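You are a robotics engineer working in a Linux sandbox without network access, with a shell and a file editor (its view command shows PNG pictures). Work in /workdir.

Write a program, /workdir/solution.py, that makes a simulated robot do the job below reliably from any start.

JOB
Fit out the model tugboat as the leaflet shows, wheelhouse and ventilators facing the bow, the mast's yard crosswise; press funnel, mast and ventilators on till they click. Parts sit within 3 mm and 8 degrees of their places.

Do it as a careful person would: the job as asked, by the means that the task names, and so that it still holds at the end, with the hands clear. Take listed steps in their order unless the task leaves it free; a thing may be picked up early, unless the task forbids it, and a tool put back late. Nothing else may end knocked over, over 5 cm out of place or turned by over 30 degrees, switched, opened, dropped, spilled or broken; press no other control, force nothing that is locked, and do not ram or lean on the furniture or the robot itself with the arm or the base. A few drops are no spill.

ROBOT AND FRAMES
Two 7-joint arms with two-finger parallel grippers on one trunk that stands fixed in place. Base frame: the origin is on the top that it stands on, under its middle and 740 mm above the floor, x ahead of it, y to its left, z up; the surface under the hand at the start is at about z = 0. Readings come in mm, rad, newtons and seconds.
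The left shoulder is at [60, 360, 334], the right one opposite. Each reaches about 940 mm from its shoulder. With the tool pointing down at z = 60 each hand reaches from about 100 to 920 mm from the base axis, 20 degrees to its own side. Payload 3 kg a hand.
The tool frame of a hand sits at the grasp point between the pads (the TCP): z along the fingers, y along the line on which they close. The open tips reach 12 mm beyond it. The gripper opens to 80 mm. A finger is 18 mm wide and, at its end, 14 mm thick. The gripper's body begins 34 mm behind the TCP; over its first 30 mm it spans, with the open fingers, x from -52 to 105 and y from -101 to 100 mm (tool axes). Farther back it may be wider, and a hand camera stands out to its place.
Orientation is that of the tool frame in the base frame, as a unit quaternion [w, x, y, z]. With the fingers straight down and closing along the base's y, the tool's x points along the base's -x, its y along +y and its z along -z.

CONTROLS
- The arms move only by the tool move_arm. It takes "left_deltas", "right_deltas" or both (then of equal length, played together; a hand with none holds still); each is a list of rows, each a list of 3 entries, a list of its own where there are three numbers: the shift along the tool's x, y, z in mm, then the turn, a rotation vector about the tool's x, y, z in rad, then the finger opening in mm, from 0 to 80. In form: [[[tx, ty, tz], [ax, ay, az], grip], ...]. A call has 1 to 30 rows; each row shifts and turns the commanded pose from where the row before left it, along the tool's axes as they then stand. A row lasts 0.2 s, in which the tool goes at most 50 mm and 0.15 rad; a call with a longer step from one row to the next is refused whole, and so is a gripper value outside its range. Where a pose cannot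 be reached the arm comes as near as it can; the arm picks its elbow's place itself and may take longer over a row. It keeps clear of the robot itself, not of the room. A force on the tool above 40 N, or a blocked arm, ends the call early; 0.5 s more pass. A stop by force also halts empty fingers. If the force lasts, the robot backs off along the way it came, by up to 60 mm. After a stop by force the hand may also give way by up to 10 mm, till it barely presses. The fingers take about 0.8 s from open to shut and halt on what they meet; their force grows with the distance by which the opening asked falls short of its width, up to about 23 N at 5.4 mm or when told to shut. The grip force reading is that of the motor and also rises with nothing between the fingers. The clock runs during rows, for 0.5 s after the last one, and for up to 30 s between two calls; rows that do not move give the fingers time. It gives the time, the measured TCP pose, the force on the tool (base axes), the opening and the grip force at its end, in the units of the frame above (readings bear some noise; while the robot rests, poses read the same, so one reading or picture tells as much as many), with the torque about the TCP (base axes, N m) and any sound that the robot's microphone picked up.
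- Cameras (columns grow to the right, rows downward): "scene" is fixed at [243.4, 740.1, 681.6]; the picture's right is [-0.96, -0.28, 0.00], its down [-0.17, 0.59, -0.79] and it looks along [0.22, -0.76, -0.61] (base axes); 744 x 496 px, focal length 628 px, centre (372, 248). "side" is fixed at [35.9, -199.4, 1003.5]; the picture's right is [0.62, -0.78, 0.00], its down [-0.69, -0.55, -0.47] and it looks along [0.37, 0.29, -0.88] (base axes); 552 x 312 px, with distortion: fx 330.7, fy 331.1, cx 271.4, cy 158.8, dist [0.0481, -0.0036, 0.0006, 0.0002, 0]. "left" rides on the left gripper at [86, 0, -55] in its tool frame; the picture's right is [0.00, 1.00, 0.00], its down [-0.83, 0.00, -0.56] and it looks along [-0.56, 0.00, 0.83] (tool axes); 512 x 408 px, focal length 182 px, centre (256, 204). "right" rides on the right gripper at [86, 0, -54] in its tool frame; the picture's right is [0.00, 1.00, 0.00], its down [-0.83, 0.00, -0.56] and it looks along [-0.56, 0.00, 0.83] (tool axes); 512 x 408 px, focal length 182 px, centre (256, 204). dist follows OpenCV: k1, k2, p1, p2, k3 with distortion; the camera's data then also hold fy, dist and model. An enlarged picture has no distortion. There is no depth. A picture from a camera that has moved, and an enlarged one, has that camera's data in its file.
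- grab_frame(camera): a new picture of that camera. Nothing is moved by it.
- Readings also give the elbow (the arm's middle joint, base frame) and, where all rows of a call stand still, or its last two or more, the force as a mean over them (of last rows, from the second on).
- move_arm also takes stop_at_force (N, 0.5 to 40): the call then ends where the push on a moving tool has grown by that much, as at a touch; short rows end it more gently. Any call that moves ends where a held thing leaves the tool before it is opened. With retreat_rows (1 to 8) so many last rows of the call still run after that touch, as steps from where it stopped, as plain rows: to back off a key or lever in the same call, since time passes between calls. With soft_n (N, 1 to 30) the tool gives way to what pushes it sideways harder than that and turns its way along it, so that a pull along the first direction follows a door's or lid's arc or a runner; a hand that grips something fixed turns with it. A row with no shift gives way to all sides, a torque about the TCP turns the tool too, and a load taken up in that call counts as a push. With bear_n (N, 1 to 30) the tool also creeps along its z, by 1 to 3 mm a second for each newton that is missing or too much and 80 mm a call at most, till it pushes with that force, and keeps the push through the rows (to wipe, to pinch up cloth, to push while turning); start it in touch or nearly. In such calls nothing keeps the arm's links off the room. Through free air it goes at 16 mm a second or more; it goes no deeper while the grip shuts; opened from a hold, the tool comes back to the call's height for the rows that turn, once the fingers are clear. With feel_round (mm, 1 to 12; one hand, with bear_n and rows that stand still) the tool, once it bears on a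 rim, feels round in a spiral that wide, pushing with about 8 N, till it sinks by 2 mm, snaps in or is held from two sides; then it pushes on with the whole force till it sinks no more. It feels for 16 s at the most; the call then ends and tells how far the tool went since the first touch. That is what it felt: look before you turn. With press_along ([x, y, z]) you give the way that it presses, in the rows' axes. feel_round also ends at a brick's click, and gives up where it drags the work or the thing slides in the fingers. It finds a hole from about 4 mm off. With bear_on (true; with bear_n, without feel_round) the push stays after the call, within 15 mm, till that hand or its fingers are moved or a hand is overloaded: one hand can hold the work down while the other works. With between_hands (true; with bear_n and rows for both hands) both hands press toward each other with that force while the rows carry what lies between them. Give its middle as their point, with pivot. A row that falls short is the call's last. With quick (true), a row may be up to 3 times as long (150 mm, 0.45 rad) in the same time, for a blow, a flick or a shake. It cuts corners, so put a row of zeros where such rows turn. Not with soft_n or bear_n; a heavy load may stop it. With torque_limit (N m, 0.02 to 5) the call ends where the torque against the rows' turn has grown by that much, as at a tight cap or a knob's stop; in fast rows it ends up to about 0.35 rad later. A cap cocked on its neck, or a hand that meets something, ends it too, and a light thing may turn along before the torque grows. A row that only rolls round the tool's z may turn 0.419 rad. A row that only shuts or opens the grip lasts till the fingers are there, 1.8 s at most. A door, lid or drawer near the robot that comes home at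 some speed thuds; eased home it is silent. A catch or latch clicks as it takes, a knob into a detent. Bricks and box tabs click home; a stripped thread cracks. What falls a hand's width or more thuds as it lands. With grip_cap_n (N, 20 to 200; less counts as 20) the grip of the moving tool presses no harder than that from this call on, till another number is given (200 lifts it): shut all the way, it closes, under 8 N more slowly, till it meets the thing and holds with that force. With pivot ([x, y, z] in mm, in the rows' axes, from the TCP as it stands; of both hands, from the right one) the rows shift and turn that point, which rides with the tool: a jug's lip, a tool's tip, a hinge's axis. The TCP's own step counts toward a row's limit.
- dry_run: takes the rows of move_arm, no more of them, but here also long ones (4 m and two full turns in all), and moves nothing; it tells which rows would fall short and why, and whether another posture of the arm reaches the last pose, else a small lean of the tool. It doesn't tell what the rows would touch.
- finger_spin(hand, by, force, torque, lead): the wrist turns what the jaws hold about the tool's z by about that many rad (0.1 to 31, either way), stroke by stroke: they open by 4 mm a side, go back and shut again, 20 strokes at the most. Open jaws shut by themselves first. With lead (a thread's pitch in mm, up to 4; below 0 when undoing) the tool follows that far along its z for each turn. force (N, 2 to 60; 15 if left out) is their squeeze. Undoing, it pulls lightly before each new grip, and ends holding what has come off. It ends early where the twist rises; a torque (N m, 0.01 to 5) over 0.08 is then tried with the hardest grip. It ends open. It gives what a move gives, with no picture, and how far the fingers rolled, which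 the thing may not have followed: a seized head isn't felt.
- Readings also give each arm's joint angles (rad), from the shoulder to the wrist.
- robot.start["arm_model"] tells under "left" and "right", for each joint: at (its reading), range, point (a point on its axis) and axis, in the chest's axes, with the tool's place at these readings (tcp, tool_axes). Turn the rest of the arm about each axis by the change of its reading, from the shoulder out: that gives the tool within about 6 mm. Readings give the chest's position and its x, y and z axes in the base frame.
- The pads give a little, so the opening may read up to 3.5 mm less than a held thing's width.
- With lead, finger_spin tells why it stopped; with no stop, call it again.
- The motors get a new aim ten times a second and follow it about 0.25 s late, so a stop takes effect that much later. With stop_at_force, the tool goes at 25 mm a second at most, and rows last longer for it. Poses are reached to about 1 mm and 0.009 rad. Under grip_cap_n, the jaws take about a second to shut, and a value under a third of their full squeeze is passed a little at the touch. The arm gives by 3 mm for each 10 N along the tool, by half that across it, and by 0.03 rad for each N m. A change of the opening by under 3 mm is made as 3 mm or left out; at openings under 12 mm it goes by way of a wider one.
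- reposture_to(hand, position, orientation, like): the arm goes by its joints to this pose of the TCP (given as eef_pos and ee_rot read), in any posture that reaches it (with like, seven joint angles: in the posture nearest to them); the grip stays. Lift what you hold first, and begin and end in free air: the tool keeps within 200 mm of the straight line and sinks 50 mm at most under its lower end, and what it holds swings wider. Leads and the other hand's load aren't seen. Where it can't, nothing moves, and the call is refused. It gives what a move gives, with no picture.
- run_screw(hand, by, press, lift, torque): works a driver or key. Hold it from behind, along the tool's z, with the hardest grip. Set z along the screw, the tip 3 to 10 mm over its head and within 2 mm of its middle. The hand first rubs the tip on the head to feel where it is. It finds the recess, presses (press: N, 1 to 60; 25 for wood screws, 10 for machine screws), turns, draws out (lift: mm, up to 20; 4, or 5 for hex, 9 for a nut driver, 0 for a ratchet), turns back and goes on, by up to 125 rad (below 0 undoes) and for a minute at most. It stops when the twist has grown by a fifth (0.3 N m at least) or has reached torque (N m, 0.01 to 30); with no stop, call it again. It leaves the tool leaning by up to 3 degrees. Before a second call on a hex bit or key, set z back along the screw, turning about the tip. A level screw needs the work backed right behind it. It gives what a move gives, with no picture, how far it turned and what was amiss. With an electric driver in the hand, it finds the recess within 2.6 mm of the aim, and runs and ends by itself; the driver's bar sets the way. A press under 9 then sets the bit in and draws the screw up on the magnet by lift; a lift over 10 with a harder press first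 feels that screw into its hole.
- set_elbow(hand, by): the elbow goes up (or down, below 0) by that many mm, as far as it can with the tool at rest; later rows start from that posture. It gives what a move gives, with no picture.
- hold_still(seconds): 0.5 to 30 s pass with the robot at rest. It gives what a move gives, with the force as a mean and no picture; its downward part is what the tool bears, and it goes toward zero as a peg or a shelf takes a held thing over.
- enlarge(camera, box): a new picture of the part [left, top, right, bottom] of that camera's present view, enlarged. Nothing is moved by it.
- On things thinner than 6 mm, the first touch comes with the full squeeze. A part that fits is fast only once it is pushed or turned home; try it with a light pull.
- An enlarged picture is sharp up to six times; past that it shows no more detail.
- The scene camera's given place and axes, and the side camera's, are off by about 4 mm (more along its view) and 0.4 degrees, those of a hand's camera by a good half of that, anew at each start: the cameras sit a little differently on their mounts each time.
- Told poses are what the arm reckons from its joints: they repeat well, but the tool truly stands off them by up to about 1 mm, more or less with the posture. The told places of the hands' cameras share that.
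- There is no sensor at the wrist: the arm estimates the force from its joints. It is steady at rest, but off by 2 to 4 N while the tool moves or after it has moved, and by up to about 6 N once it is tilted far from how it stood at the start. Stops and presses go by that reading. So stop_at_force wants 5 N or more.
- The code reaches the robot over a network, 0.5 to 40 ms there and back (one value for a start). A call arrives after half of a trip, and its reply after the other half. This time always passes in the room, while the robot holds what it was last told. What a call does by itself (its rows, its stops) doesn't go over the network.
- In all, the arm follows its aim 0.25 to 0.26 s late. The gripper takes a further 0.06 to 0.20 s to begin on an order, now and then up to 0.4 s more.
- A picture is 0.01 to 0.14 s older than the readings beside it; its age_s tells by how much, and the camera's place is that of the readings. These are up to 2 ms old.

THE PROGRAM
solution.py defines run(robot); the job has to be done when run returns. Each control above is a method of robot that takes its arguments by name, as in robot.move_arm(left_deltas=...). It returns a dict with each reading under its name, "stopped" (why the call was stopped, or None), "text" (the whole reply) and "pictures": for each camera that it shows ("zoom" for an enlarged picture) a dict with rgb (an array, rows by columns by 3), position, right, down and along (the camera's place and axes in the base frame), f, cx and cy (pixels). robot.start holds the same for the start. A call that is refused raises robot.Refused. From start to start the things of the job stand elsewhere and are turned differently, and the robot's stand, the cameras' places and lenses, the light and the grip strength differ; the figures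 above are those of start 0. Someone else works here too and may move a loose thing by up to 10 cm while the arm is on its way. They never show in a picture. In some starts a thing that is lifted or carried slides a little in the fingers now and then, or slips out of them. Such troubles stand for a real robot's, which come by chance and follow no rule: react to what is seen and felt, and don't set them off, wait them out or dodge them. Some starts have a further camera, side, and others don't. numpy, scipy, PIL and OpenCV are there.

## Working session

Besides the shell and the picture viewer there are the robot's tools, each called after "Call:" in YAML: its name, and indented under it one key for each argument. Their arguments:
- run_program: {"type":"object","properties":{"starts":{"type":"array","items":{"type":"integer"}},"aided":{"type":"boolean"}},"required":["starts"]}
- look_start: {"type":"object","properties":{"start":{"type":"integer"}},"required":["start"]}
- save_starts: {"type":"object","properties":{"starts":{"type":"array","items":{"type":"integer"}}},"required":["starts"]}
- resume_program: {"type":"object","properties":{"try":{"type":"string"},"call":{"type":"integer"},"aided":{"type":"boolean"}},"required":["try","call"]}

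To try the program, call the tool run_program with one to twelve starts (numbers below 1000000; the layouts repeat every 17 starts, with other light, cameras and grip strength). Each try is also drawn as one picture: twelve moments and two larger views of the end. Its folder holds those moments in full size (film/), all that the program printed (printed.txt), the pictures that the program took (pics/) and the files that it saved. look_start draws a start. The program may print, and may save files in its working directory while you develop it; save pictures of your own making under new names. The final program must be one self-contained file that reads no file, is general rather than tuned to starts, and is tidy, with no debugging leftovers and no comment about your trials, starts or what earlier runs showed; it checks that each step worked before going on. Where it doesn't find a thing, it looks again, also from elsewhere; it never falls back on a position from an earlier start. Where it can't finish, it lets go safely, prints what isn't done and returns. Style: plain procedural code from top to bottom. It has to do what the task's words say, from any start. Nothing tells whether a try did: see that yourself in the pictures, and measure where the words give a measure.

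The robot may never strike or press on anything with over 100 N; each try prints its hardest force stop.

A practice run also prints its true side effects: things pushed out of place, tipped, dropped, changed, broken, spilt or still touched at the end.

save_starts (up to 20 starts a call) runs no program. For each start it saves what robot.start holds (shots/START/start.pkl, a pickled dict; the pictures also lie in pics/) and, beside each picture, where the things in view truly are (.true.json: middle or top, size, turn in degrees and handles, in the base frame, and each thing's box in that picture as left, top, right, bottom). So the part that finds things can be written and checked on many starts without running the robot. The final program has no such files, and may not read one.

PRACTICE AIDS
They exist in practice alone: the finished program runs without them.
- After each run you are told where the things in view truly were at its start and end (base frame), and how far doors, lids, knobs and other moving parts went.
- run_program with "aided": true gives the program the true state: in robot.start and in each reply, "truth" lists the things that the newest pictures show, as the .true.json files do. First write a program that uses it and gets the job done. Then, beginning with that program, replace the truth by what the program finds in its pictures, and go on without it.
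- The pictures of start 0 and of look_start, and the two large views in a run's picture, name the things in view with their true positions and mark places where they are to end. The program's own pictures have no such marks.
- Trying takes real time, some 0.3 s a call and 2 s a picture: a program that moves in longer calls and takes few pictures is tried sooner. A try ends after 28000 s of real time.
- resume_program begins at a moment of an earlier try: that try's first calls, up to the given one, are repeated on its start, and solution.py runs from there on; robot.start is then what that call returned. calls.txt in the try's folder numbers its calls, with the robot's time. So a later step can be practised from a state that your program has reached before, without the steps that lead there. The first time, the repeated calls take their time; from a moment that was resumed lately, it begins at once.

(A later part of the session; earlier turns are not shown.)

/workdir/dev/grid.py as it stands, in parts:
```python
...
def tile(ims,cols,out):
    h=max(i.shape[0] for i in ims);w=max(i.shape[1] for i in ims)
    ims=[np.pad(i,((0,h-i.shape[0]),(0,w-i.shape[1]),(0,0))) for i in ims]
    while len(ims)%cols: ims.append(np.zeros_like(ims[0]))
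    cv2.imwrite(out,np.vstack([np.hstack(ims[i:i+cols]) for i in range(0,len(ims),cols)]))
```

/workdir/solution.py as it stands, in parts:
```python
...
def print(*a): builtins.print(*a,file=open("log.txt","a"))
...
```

Call:
run_program:
  starts: [12,13,14,15,16]
  aided: true

```text
start 12: the program ran to its end; ended at 16 s after 23 calls; force stops 0; side effects: none; picture: runs/008_start12/film.png
truly, at the start (base frame, mm): deckhouse middle [130.0, 84.0, 27.0], turned -129.0 degrees; wheelhouse middle [99.0, -65.0, 30.0], turned -128.0 degrees; towing winch middle [244.0, -276.0, 24.0], turned 98.0 degrees; lifeboat middle [193.0, -184.0, 23.0], turned 16.0 degrees; funnel middle [224.0, 212.0, 23.0], turned -81.0 degrees; cowl ventilator middle [235.0, 260.0, 16.0], turned 142.0 degrees; cowl ventilator middle [269.0, 286.0, 7.0], turned 101.0 degrees; mast middle [117.0, -172.0, 12.0], turned -116.0 degrees; tugboat leaflet middle [519.0, 10.0, 133.0], turned -87.0 degrees; tugboat hull middle [310.0, -9.0, 47.0], turned -90.0 degrees; green project board middle [255.0, -9.0, 9.0], turned -90.0 degrees
truly, at the end (base frame, mm): deckhouse middle [130.0, 84.0, 27.0], turned -129.0 degrees; wheelhouse middle [99.0, -65.0, 30.0], turned -128.0 degrees; towing winch middle [244.0, -276.0, 24.0], turned 98.0 degrees; lifeboat middle [193.0, -184.0, 23.0], turned 16.0 degrees; funnel middle [224.0, 212.0, 23.0], turned -81.0 degrees; cowl ventilator middle [235.0, 260.0, 16.0], turned 142.0 degrees; cowl ventilator middle [269.0, 286.0, 7.0], turned 101.0 degrees; mast middle [117.0, -172.0, 12.0], turned -116.0 degrees

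start 13: the program ran to its end; ended at 13 s after 23 calls; force stops 0; side effects: none; picture: runs/008_start13/film.png
truly, at the start (base frame, mm): deckhouse middle [373.0, 248.0, 27.0], turned 156.0 degrees; wheelhouse middle [315.0, -258.0, 34.0], turned -27.0 degrees; towing winch middle [328.0, -102.0, 24.0], turned 97.0 degrees; lifeboat middle [261.0, -250.0, 23.0], turned 172.0 degrees; funnel middle [264.0, 259.0, 23.0], turned -118.0 degrees; cowl ventilator middle [205.0, 77.0, 11.0], turned 119.0 degrees; cowl ventilator middle [221.0, 255.0, 16.0], turned 113.0 degrees; mast middle [209.0, -177.0, 11.0], turned 175.0 degrees; tugboat leaflet middle [619.0, -16.0, 133.0], turned -91.0 degrees; tugboat hull middle [410.0, -9.0, 47.0], turned -90.0 degrees; green project board middle [355.0, -9.0, 9.0], turned -90.0 degrees
truly, at the end (base frame, mm): deckhouse middle [373.0, 248.0, 27.0], turned 156.0 degrees; wheelhouse middle [315.0, -258.0, 34.0], turned -27.0 degrees; towing winch middle [328.0, -102.0, 24.0], turned 97.0 degrees; lifeboat middle [261.0, -250.0, 23.0], turned 172.0 degrees; funnel middle [264.0, 259.0, 23.0], turned -118.0 degrees; cowl ventilator middle [205.0, 77.0, 11.0], turned 119.0 degrees; cowl ventilator middle [221.0, 255.0, 16.0], turned 113.0 degrees; mast middle [209.0, -177.0, 11.0], turned 175.0 degrees

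start 14: the program ran to its end; ended at 14 s after 23 calls; force stops 0; side effects: none; picture: runs/008_start14/film.png
truly, at the start (base frame, mm): deckhouse middle [232.0, 69.0, 27.0], turned 116.0 degrees; wheelhouse middle [196.0, -65.0, 34.0], turned -121.0 degrees; towing winch middle [258.0, -200.0, 24.0], turned -156.0 degrees; lifeboat middle [185.0, -220.0, 23.0], turned 36.0 degrees; funnel middle [379.0, 198.0, 23.0], turned -135.0 degrees; cowl ventilator middle [429.0, 161.0, 16.0], turned 76.0 degrees; cowl ventilator middle [297.0, 234.0, 7.0], turned 51.0 degrees; mast middle [449.0, -318.0, 12.0], turned -43.0 degrees; tugboat leaflet middle [575.0, -59.0, 133.0], turned -90.0 degrees; tugboat hull middle [360.0, -59.0, 47.0], turned -90.0 degrees; green project board middle [305.0, -59.0, 9.0], turned -90.0 degrees
truly, at the end (base frame, mm): deckhouse middle [232.0, 69.0, 27.0], turned 116.0 degrees; wheelhouse middle [196.0, -65.0, 34.0], turned -121.0 degrees; towing winch middle [258.0, -200.0, 24.0], turned -156.0 degrees; lifeboat middle [185.0, -220.0, 23.0], turned 36.0 degrees; funnel middle [379.0, 198.0, 23.0], turned -135.0 degrees; cowl ventilator middle [429.0, 161.0, 16.0], turned 76.0 degrees; cowl ventilator middle [297.0, 234.0, 7.0], turned 51.0 degrees; mast middle [449.0, -318.0, 12.0], turned -43.0 degrees

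start 15: the program ran to its end; ended at 15 s after 23 calls; force stops 0; side effects: none; picture: runs/008_start15/film.png
truly, at the start (base frame, mm): deckhouse middle [219.0, 68.0, 27.0], turned 9.0 degrees; wheelhouse middle [265.0, -39.0, 34.0], turned -89.0 degrees; towing winch middle [152.0, -169.0, 21.0], turned 123.0 degrees; lifeboat middle [224.0, -116.0, 23.0], turned 98.0 degrees; funnel middle [377.0, 225.0, 23.0], turned -11.0 degrees; cowl ventilator middle [235.0, 134.0, 16.0], turned 130.0 degrees; cowl ventilator middle [209.0, 182.0, 16.0], turned -55.0 degrees; mast middle [359.0, -242.0, 14.0], turned 34.0 degrees; tugboat leaflet middle [569.0, 55.0, 133.0], turned -90.0 degrees; tugboat hull middle [360.0, -9.0, 47.0], turned -90.0 degrees; green project board middle [305.0, -9.0, 9.0], turned -90.0 degrees
truly, at the end (base frame, mm): deckhouse middle [219.0, 68.0, 27.0], turned 9.0 degrees; wheelhouse middle [265.0, -39.0, 34.0], turned -89.0 degrees; towing winch middle [152.0, -169.0, 21.0], turned 123.0 degrees; lifeboat middle [224.0, -116.0, 23.0], turned 98.0 degrees; funnel middle [377.0, 225.0, 23.0], turned -11.0 degrees; cowl ventilator middle [235.0, 134.0, 16.0], turned 130.0 degrees; cowl ventilator middle [209.0, 182.0, 16.0], turned -55.0 degrees; mast middle [359.0, -242.0, 14.0], turned 34.0 degrees

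start 16: the program ran to its end; ended at 12 s after 23 calls; force stops 0; side effects: none; picture: runs/008_start16/film.png
truly, at the start (base frame, mm): deckhouse middle [209.0, 145.0, 26.0], turned 132.0 degrees; wheelhouse middle [412.0, -184.0, 34.0], turned 32.0 degrees; towing winch middle [179.0, 55.0, 11.0], turned -24.0 degrees; lifeboat middle [304.0, -188.0, 23.0], turned 177.0 degrees; funnel middle [258.0, 294.0, 23.0], turned -32.0 degrees; cowl ventilator middle [303.0, 262.0, 16.0], turned 21.0 degrees; cowl ventilator middle [404.0, 284.0, 16.0], turned 22.0 degrees; mast middle [475.0, -239.0, 12.0], turned -158.0 degrees; tugboat leaflet middle [630.0, 71.0, 133.0], turned -89.0 degrees; tugboat hull middle [410.0, 41.0, 47.0], turned -90.0 degrees; green project board middle [355.0, 41.0, 9.0], turned -90.0 degrees
truly, at the end (base frame, mm): deckhouse middle [209.0, 145.0, 26.0], turned 132.0 degrees; wheelhouse middle [412.0, -184.0, 34.0], turned 32.0 degrees; towing winch middle [179.0, 55.0, 11.0], turned -24.0 degrees; lifeboat middle [304.0, -188.0, 23.0], turned 177.0 degrees; funnel middle [258.0, 294.0, 23.0], turned -32.0 degrees; cowl ventilator middle [303.0, 262.0, 16.0], turned 21.0 degrees; cowl ventilator middle [404.0, 284.0, 16.0], turned 22.0 degrees; mast middle [475.0, -239.0, 12.0], turned -158.0 degrees
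```

```bash
cd /workdir; python3 - <<'E'
import sys;sys.path.insert(0,'dev')
from grid import *;import pickle,glob
ims=[]
for s in (6,12,3):
    bx,by,T,D=pickle.load(open(glob.glob(f'runs/00[78]_start{s}/survey.pkl')[0],'rb'))
    for y in (-270,-90,90,270):
        ims+= [d[3]['rgb'][:,:,::-1] for d in D if d[1]==y and d[2][0]==106]
tile(ims,4,'/tmp/m.png')
E
```

```text
(no output)
```

View /tmp/m.png

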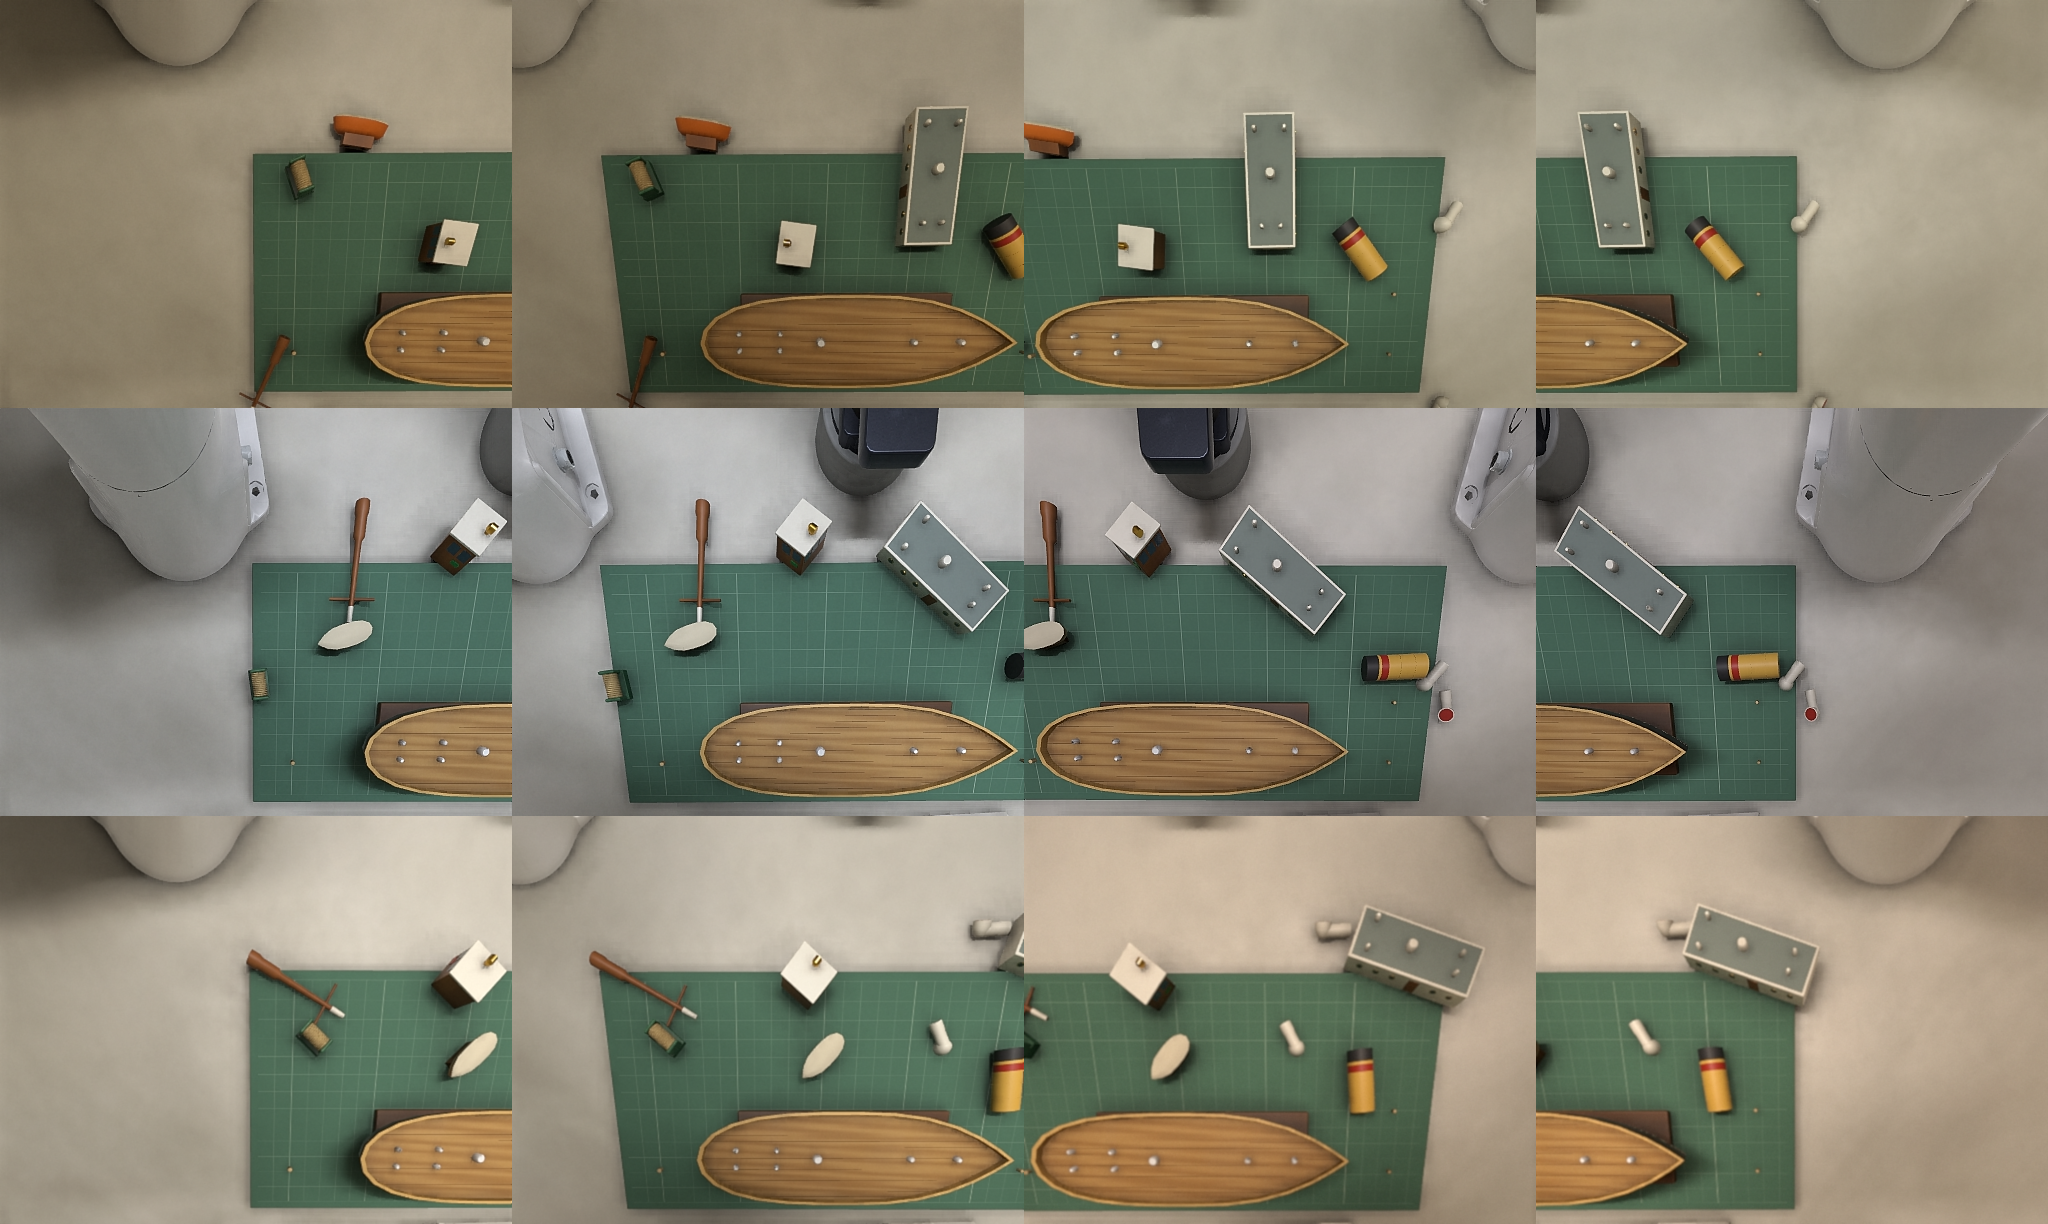

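```bash
mkdir -p /workdir/src; cd /workdir; cat > src/00_head.py <<'E'
"""Fits out the model tugboat in the order of its leaflet.

Lengths are in mm, angles in degrees unless they are joint angles. A pose is a 4x4 matrix.
The frame of the hull and of every part has x toward the bow, y to port and z up, with the
origin in the middle of the deck or of the part's underside.
"""
import cv2
import numpy as np
from scipy.spatial import ConvexHull
from scipy.spatial.transform import Rotation


# ---------------------------------------------------------------- poses

X, Y, Z = np.eye(3)


def unit(v):
    v = np.asarray(v, float)
    return v / np.maximum(np.linalg.norm(v, axis=-1, keepdims=True), 1e-9)


def frame(rot, place):
    pose = np.eye(4)
    pose[:3, :3], pose[:3, 3] = rot, place
    return pose


def shift(x, y, z):
    return frame(np.eye(3), (x, y, z))


def turn(axis, degrees):
    return frame(Rotation.from_rotvec(unit(axis) * np.radians(degrees)).as_matrix(), (0, 0, 0))


def inverse(pose):
    return frame(pose[:3, :3].T, -pose[:3, :3].T @ pose[:3, 3])


def carry(pose, points):
    return np.asarray(points, float) @ pose[:3, :3].T + pose[:3, 3]


def rotvec(rot):
    return Rotation.from_matrix(rot).as_rotvec()


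def angle_between(a, b):
    return np.degrees(np.arccos(np.clip(unit(a) @ unit(b), -1, 1)))


def swing(a, b):
    """The shortest turn that takes direction a to direction b."""
    axis = np.cross(unit(a), unit(b))
    return turn(axis if np.linalg.norm(axis) > 1e-6 else np.cross(a, (0.6, 0.8, 0)), angle_between(a, b))


def nudged(pose, step, about):
    """The pose shifted by step[:3] and turned by the rotation vector step[3:] about a point."""
    rot = Rotation.from_rotvec(step[3:]).as_matrix()
    return frame(rot, about - rot @ about + step[:3]) @ pose


E
cat > src/10_solid.py <<'E'
# ---------------------------------------------------------------- solids made of convex pieces

def box(paint, xs, ys, zs):
    return paint, np.array([(x, y, z) for x in xs for y in ys for z in zs], float)


def lathe(paint, profile, pose=np.eye(4), sides=20):
    """A piece that is round about z; the profile lists (z, radius)."""
    around = np.arange(sides) * 2 * np.pi / sides
    return paint, carry(pose, [(r * np.cos(a), r * np.sin(a), z) for z, r in profile for a in around])


def peg(paint, x, y, z, radius, tip):
    return lathe(paint, [(0, radius), (PEG_HEIGHT - 2, radius), (PEG_HEIGHT, tip)], shift(x, y, z), 16)


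def solid(pieces):
    """The bounding planes of all pieces in one array, and where each piece begins in it."""
    planes = [np.unique(ConvexHull(points).equations.round(4), axis=0) for _, points in pieces]
    corners = np.concatenate([points for _, points in pieces])
    middle = (corners.min(0) + corners.max(0)) / 2
    return dict(planes=np.concatenate(planes), first=np.cumsum([0] + [len(p) for p in planes[:-1]]),
                corners=corners, middle=middle, radius=np.linalg.norm(corners - middle, axis=1).max())


def distances(body, points):
    """How far each point lies outside each piece; below 0 inside."""
    return np.maximum.reduceat(points @ body["planes"][:, :3].T + body["planes"][:, 3], body["first"], axis=1)


def hidden(body, eye, points, margin):
    """Whether the body, grown by the margin, stands between the eye and each point."""
    normals, rays = body["planes"][:, :3], points - eye
    slope = rays @ normals.T
    cut = (margin - normals @ eye - body["planes"][:, 3]) / np.where(np.abs(slope) < 1e-9, 1e-9, slope)
    enter = np.maximum.reduceat(np.where(slope < 0, cut, 0), body["first"], axis=1)
    leave = np.minimum.reduceat(np.where(slope < 0, 9, cut), body["first"], axis=1)
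    return ((enter < leave) & (enter < 1 - 0.4 / np.linalg.norm(rays, axis=1, keepdims=True))).any(1)


def edge_points(a, b, spacing):
    count = max(1, round(np.linalg.norm(b - a) / spacing))
    return a + np.outer((np.arange(count) + 0.5) / count, b - a), np.linalg.norm(b - a) / count


def model(pieces, spacing):
    """A solid with points along its edges and over its skin, for matching it to pictures."""
    body, edges, skin = solid(pieces), [], []
    dice = np.random.default_rng(0)
    for index, (paint, points) in enumerate(pieces):
        hull = ConvexHull(points)
        normals = hull.equations[:, :3]
        for face, corners in enumerate(hull.simplices):
            for k, other in enumerate(hull.neighbors[face]):
                if other > face and normals[face] @ normals[other] < 0.9995:
                    a, b = points[np.delete(corners, k)]
                    spots, length = edge_points(a, b, spacing)
                    edges += [(*p, *unit(b - a), *normals[face], *normals[other], length, index) for p in spots]
            a, b, c = points[corners]
            count = int(np.linalg.norm(np.cross(b - a, c - a)) / 2 / spacing ** 2 + dice.random())
            skin += [(*(w @ (a, b, c)), *normals[face], PAINTS.index(paint), index)
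                     for w in dice.dirichlet((1, 1, 1), count)]
    edges, skin = dice.permutation(edges), dice.permutation(skin)
    edges = edges[distances(body, edges[:, :3]).min(1) > -0.04]
    skin = skin[distances(body, skin[:, :3] + 0.05 * skin[:, 3:6]).min(1) > 0]
    same_paint = np.array([[a == b and i != j for j, (b, _) in enumerate(pieces)] for i, (a, _) in enumerate(pieces)])
    joint = ((distances(body, edges[:, :3]) < 0.04) & same_paint[edges[:, 13].astype(int)]).any(1)
    crease = ((edges[:, 6:9] * edges[:, 9:12]).sum(1) < 0.6) & ~joint
    return dict(body, edge=edges[:, :3], along=edges[:, 3:6], side_a=edges[:, 6:9], side_b=edges[:, 9:12],
                length=edges[:, 12], crease=crease, joint=joint,
                skin=skin[:, :3], normal=skin[:, 3:6], paint=skin[:, 6].astype(int))


E
cat > dev/dims.py <<'E'
PAINTS=['white','cream','slate','yellow','red','black','brown','orange','green','rope','brass','glass','steel','deck']
PEG_HEIGHT=8
ALONG_X=turn(Y,90); ALONG_Y=turn(X,-90)
def m_deckhouse(d):
    P=[box('white',(-65,65),(-26,26),(0,d['h'])),box('slate',(-65+d['rim'],65-d['rim']),(-26+d['rim'],26-d['rim']),(d['h']-1,d['h']+0.1))]
    pg=lambda x,y,r,t: lathe('white',[(0,r),(d['ph']-d['pc'],r),(d['ph'],t)],shift(x,y,d['h']),16)
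    P+=[pg(d['fx'],0,d['fr'],d['ft'])]+[pg(d['wx'],s*d['wy'],d['r'],d['t']) for s in (1,-1)]+[pg(d['vx'],s*d['vy'],d['r'],d['t']) for s in (1,-1)]
    P+=[box('brown',(d['d0'],d['d1']),(-26.2,26.2),(d['dz0'],d['dz1']))]
    P+=[lathe('brass',[(-26.3,d['pr']),(26.3,d['pr'])],shift(d['p%d'%i],0,d['pz'])@ALONG_Y,12) for i in range(5)]
    return P
D_deckhouse=dict(h=27,rim=2,ph=8,pc=2,fx=-8,fr=5,ft=3.8,wx=47,wy=9,r=2.5,t=1.3,vx=-52,vy=16.5,d0=5,d1=17,dz0=1.5,dz1=21.5,pr=3.6,pz=16,p0=-50,p1=-32,p2=-14,p3=34,p4=52)
def m_wheelhouse(d):
    return [box('brown',(-d['x'],d['x']),(-d['y'],d['y']),(0,d['z'])),box('white',(-d['rx'],d['rx']),(-d['ry'],d['ry']),(d['z'],d['rz'])),
            lathe('brass',[(d['l0'],2),(d['l0']+2,d['lr']),(d['l1'],d['lr'])],shift(0,0,d['lz'])@ALONG_X,12),
            box('glass',(d['w0'],d['w1']),(-d['y']-.2,d['y']+.2),(d['wz0'],d['wz1'])),box('glass',(d['w2'],d['w3']),(-d['y']-.2,d['y']+.2),(d['wz0'],d['wz1']))]+\
           [box('glass',(d['x']-1,d['x']+.2),(c*d['fp']-d['fw'],c*d['fp']+d['fw']),(d['wz0'],d['wz1'])) for c in (-1,0,1)]
D_wheelhouse=dict(x=17,y=20,z=36,rx=18.5,ry=21.5,rz=39,l0=6,l1=14,lr=3.8,lz=45,w0=-9,w1=1,w2=4,w3=14,wz0=20,wz1=32,fp=12,fw=5)
def m_winch(d):
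    return [box('green',(-d['x'],d['x']),(-d['y'],d['y']),(0,d['z']))]+[box('green',(-d['cx'],d['cx']),(s*d['c0'],s*d['c1']),(d['z'],d['cz'])) for s in (1,-1)]+\
        [lathe('rope',[(-d['dl'],d['dr']),(d['dl'],d['dr'])],shift(0,0,d['dz'])@ALONG_Y)]
D_winch=dict(x=11,y=17,z=10,cx=9,c0=13.5,c1=17,cz=30,dl=13.4,dr=7.8,dz=21)
def m_lifeboat(d):
    ol=np.array([(0,d['y0'])]+[(s*d['b%d'%i],d['y%d'%i]) for i in range(1,8) for s in (1,-1)]+[(0,d['y8'])])
    ring=lambda sx,sy,z:[(x*sx,y*sy,z) for x,y in ol]
    return [box('brown',(-d['x'],d['x']),(-d['y'],d['y']),(0,d['z'])),('orange',np.array(ring(d['s0'],d['t0'],d['z0'])+ring(d['s1'],d['t1'],d['z1'])+ring(1,1,d['z2']))),
            ('cream',np.array(ring(1,1,d['z2'])+ring(d['s3'],d['t3'],d['z3'])))]
D_lifeboat=dict(x=7,y=16,z=11,y0=-30,y1=-28,y2=-23,y3=-15,y4=-5,y5=5,y6=14,y7=22,y8=30,b1=4.5,b2=8.5,b3=11,b4=12,b5=11.8,b6=10,b7=6,s0=.45,t0=.72,z0=10,s1=.85,t1=.9,z1=14.5,z2=24,s3=.5,t3=.85,z3=27)
def m_funnel(d):
    r=d['r']
    return [lathe('yellow',[(0,r),(d['b'],r)],sides=32),lathe('red',[(d['r0'],r+.1),(d['r1'],r+.1)],sides=32),lathe('black',[(d['b'],d['rb']),(68,d['rb'])],sides=32),
            lathe('black',[(-.1,d['s']),(1,d['s'])])]
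D_funnel=dict(r=13.6,b=55,r0=44,r1=52,rb=13.6,s=5.3)
def m_vent(d):
    return [lathe('white',[(0,d['r0']),(d['z0'],d['r0']),(d['z1'],d['r1'])]),lathe('white',[(d['z1'],d['r1']),(d['z2'],d['r1'])]),
            lathe('white',[(d['x0'],d['h0']),(d['x1'],d['h1']),(d['x2'],d['h2']),(d['x3'],d['h3'])],shift(0,0,d['hz'])@ALONG_X),
            lathe('red',[(d['x3']-1,7.5),(d['x3']+.1,7.5)],shift(0,0,d['hz'])@ALONG_X),lathe('black',[(-.1,2.8),(1,2.8)])]
D_vent=dict(r0=6.5,z0=9,z1=12,r1=6,z2=26,x0=-6.3,h0=2.5,x1=-3.5,h1=5.8,x2=2,h2=8.5,x3=8.5,h3=9,hz=29)
def m_mast(d):
    return [lathe('brown',[(0,d['r0']),(d['z0'],d['r0']),(d['z1'],d['r1'])]),lathe('brown',[(d['z1'],d['r1']),(d['z2'],d['r2']),(d['z3'],d['r3'])]),
            lathe('brown',[(d['z3'],d['r3']),(d['z4'],d['r4'])]),lathe('white',[(d['z4'],d['r5']),(120,d['r6'])]),
            lathe('brown',[(-24,d['yr']),(24,d['yr'])],shift(d['yx'],0,d['yz'])@ALONG_Y,12),lathe('black',[(-.1,d['s']),(1,d['s'])])]
D_mast=dict(r0=7.5,z0=10,z1=14,r1=6.2,z2=37,r2=5.7,z3=41,r3=3.7,z4=104,r4=2.6,r5=2.8,r6=2.3,yr=1.5,yx=0,yz=96,s=3.3)
E
cat > src/30_fit.py <<'E'
# ---------------------------------------------------------------- fitting a model to pictures

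def project(view, points):
    """Pixel positions and depths of points."""
    local = carry(view["to_camera"], points)
    depth = np.maximum(local[..., 2], 1)
    return local[..., :2] * (view["f"] / depth)[..., None] + view["centre"], depth


def sample(image, spots):
    spots = spots.astype(np.float32)
    flat = spots.reshape(-1, spots.shape[-2], 2)
    values = cv2.remap(image, flat, None, cv2.INTER_LINEAR, borderMode=cv2.BORDER_REPLICATE)
    return values.reshape(spots.shape[:-1] + image.shape[2:])


def in_sight(shape, pose, view, points, others):
    """Whether points of a shape, given in its own frame, show in the picture."""
    world = carry(pose, points)
    spots, depth = project(view, world)
    seen = (depth > 20) & (spots > 3).all(1) & (spots < np.array(view["image"].shape[1::-1]) - 4).all(1)
    seen[seen] = ~hidden(shape, carry(inverse(pose), view["eye"]), points[seen], -0.03)
    for body, place in others + view["hands"]:
        back = inverse(place)
        seen[seen] = ~hidden(body, carry(back, view["eye"]), carry(back, world[seen]), 0.6)
    return seen


def facing_edges(shape, eye):
    """The edge points that lie on the outline or on a crease turned to the eye."""
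    rays = eye - shape["edge"]
    a, b = (rays * shape["side_a"]).sum(1) > 0, (rays * shape["side_b"]).sum(1) > 0
    return np.flatnonzero(((a != b) & ~shape["joint"]) | (a & b & shape["crease"]))


def visible_edges(shape, pose, view, others):
    chosen = facing_edges(shape, carry(inverse(pose), view["eye"]))[:700]
    return chosen[in_sight(shape, pose, view, shape["edge"][chosen], others)]


def across_edges(view, points, along):
    """For edge points: pixel position, pixel direction across the edge, and mm per pixel."""
    spots, depth = project(view, points)
    ahead = unit(project(view, points + 0.1 * along)[0] - spots)
    return spots, ahead[..., ::-1] * (1, -1), depth / view["f"]


def find_edges(view, spots, across, reach):
    """Looks across each edge point for the nearest clear edge: its offset in pixels and its clearness."""
    steps = np.arange(-int(reach) - 2, int(reach) + 3)
    line = spots[:, None] + steps[:, None] * across[:, None]
    beside = 1.5 * across[:, None, ::-1] * (1, -1)
    profile = sum(sample(view["image"], line + k * beside) for k in (-1, 0, 1)) / 3
    slope = np.linalg.norm(profile[:, 2:] - profile[:, :-2], axis=2) / (profile.mean((1, 2))[:, None] + 30)
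    before, here, after = slope[:, :-2], slope[:, 1:-1], slope[:, 2:]
    clear = here ** 2 / (here ** 2 + 0.09 ** 2) * (here >= before) * (here > after)
    best = (clear * np.exp(-(steps[2:-2] / reach) ** 2)).argmax(1)
    at = np.arange(len(best)), best
    between = 0.5 * (after[at] - before[at]) / np.maximum(2 * here[at] - before[at] - after[at], 1e-6)
    return steps[2:-2][best] + np.clip(between, -0.5, 0.5), clear[at]


def fit(shape, pose, views, others=(), reaches=(3, 2, 1, 0.6), leeway=(5, 10), freedom=np.eye(6), play=0.4):
    """Moves a shape till its edges lie on those of the pictures.

    reaches are the search widths in mm, leeway the expected error of the given pose in mm and
    degrees, freedom the allowed motions, play how far one picture may be off against another.
    Returns the pose and the share of the visible edges that the pictures bear out.
    """
    free, count = len(freedom), len(views)
    stiffness = np.diag(np.repeat((leeway[0], np.radians(leeway[1])), 3) ** -2.0)
    prior = np.diag(np.r_[np.zeros(free), np.full(2 * count, play ** -2.0)])
    prior[:free, :free] = freedom @ stiffness @ freedom.T
    moved, share = np.zeros(free + 2 * count), 0.0
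    for reach in reaches:
        chosen = [visible_edges(shape, pose, view, list(others)) for view in views]
        for _ in range(3):
            middle, rows = carry(pose, shape["middle"]), []
            for k, (view, pick) in enumerate(zip(views, chosen)):
                if len(pick) < 8:
                    continue
                points = carry(pose, shape["edge"][pick])
                spots, across, scale = across_edges(view, points, shape["along"][pick] @ pose[:3, :3].T)
                own = slice(free + 2 * k, free + 2 * k + 2)
                offset, clear = find_edges(view, spots + moved[own] / scale[:, None], across,
                                           max(2.5, reach / scale.mean()))
                slant = -(across * (spots - view["centre"])).sum(1) / view["f"]
                push = np.c_[across, slant] @ view["to_camera"][:3, :3]
                slopes = np.zeros((len(pick), len(moved)))
                slopes[:, :free] = np.c_[push, np.cross(points - middle, push)] @ freedom.T
                slopes[:, own] = across
                rows.append(np.c_[slopes, offset * scale, clear, shape["length"][pick], scale])
            if not rows:
                return pose, 0.0
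            rows = np.concatenate(rows)
            slopes, (error, clear, length, scale) = rows[:, :-4], rows[:, -4:].T
            spread, step = np.maximum(reach / 4, 0.7 * scale), np.zeros(len(moved))
            for _ in range(4):
                weight = clear * length / 3 / (spread ** 2 + (error - slopes @ step) ** 2)
                step = np.linalg.solve(slopes.T * weight @ slopes + prior, slopes.T @ (weight * error) - prior @ moved)
            moved += step
            pose = nudged(pose, step[:free] @ freedom, middle)
            near = np.exp(-((error - slopes @ step) / np.maximum(0.45, 1.2 * scale)) ** 2)
            share = (near * clear) @ length / length.sum()
    return pose, share


E
cat > dev/lib.py <<'E'
import sys,glob,pickle,os
sys.path.insert(0,'/workdir/dev')
from grid import tile
for f in ('00_head','10_solid','30_fit'): exec(open(f'/workdir/src/{f}.py').read())
exec(open('/workdir/dev/dims.py').read())
def mkview(z,hands=(),corr=None):
    cam=frame(np.array([z['right'],z['down'],z['along']]).T,z['position'])
    u,_,vt=np.linalg.svd(cam[:3,:3]);cam[:3,:3]=u@vt
    if corr is not None: cam=cam@corr
    return dict(image=cv2.GaussianBlur(z['rgb'].astype(np.float32),(0,0),1.0),rgb=z['rgb'],to_camera=inverse(cam),eye=cam[:3,3],f=z['f'],centre=np.array([z['cx'],z['cy']])-0.5,hands=list(hands))
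def finger_pieces(gap):
    P=[]
    for s in (1,-1):
        g=gap/2
        P+=[box('black',(-8.8,8.8),(s*g,s*(g+13.2)),(-5.5,12)),
            ('white',np.array([(x*w,s*(g+y),z) for x in (1,-1) for w,y,z in ((8.8,7,-5),(8.8,13.2,-5),(10.5,17,-22),(10.5,25,-22))])),
            box('white',(-10.5,10.5),(s*(g+10.5),s*(g+25)),(-36,-22))]
    return P+[box('white',(-19,19),(-102,102),(-125,-34))]
def hands_of(p,R,gap): return [(solid(finger_pieces(gap)),frame(R,p))]
def draw(view,items,scale=1,others=(),crop=None):
    im=np.clip(255*(view['rgb'][:,:,::-1]/255.*1.15)**0.8,0,255).astype(np.uint8)
    im=cv2.resize(im,None,fx=scale,fy=scale,interpolation=cv2.INTER_CUBIC)
    for shape,pose in items:
        ch=facing_edges(shape,carry(inverse(pose),view['eye']))
        ch=ch[in_sight(shape,pose,view,shape['edge'][ch],list(others))]
        for u,v in project(view,carry(pose,shape['edge'][ch]))[0]:
            cv2.circle(im,(int(((u+.5)*scale-.5)*16),int(((v+.5)*scale-.5)*16)),12,(255,0,255),-1,cv2.LINE_AA,4)
    return im
E
cat > dev/cal1.py <<'E'
from lib import *
T,D1=pickle.load(open('/workdir/runs/004_start0/parts.pkl','rb'))
D2=pickle.load(open('/workdir/runs/006_start0/views.pkl','rb'))
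DOWN=np.diag([-1.,1,-1,1])
def lying(c,az,pitch,zc):  # part z along azimuth az, part x down
    return shift(*c)@turn(Z,az)@turn(Y,90+pitch)@shift(0,0,-zc)
INIT=dict(deckhouse=shift(242,92,9)@turn(Z,195),wheelhouse=shift(288,-250,9)@turn(Z,122+180),winch=shift(446,-273,9)@turn(Z,34),lifeboat=shift(253,-137,9)@turn(Z,32),
 funnel=lying((406,280,20),72,11,34),vent=lying((256,22,17.5),200,0,19),mast=lying((237,-52,14),283,3,60))
KEY=dict(deckhouse='deckhouse0',wheelhouse='wheelhouse1',winch='towing winch2',lifeboat='lifeboat3',funnel='funnel4',vent='cowl ventilator6',mast='mast7')
GR=dict(deckhouse=([242,92,40],15),wheelhouse=([288,-250,50],32),winch=([446,-273,38],34),lifeboat=([253,-137,37],122),vent=([262,24,24],20),mast=([232,-32,23],103),funnel=([408,286,27],74))
def setup(n):
    out=[]
    for z in D1[KEY[n]]: out.append([mkview(z),INIT[n]])
    c,yaw=GR[n];G=inverse(shift(*c)@turn(Z,yaw)@DOWN)@INIT[n]
    for tag,h,z,L,(p,R),g in D2:
        if tag==n: out.append([mkview(z,hands_of(p,R,g)),frame(R,p)@G])
    return out
if __name__=='__main__':
    ims=[];res={}
    for n in INIT:
        M=model(globals()['m_'+n](globals()['D_'+n]),1.5)
        S=setup(n)
        for s in S:
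            s[1],q=fit(M,s[1],[s[0]],reaches=(6,4,3,2,1,0.6),leeway=(3,3),play=0.01);print('%.2f'%q,end=' ')
        print(n,len(M['edge']),len(M['skin']),len(M['planes']))
        res[n]=[s[1] for s in S]
        ims+=[draw(S[i][0],[(M,S[i][1])],0.62) for i in (0,2,3,6,7,8)]
    pickle.dump(res,open('/tmp/init.pkl','wb'))
    tile(ims,6,'/tmp/m.png')
E
cd dev; time python3 cal1.py
```

```text
0.67 0.71 0.55 0.62 0.62 0.74 0.62 0.57 0.67 0.60 deckhouse 1636 10734 258
0.96 0.69 0.63 0.64 0.71 0.73 0.74 0.85 0.75 0.85 0.67 wheelhouse 838 4163 68
0.62 0.62 0.58 0.62 0.64 0.72 0.67 0.62 0.66 0.70 0.81 winch 836 2668 40
0.77 0.52 0.55 0.75 0.66 0.71 0.80 0.83 0.84 0.67 lifeboat 862 2034 106
0.81 0.76 0.82 0.80 0.81 0.80 0.90 0.78 0.83 0.76 0.83 0.77 funnel 1876 3091 124
0.89 0.83 0.80 0.81 0.75 0.78 0.59 0.69 0.71 vent 735 864 170
0.63 0.70 0.67 0.71 0.59 0.76 0.80 0.81 0.73 0.34 0.81 mast 2236 1667 164
real	0m2.876s
user	0m3.820s
sys	0m0.189s
```

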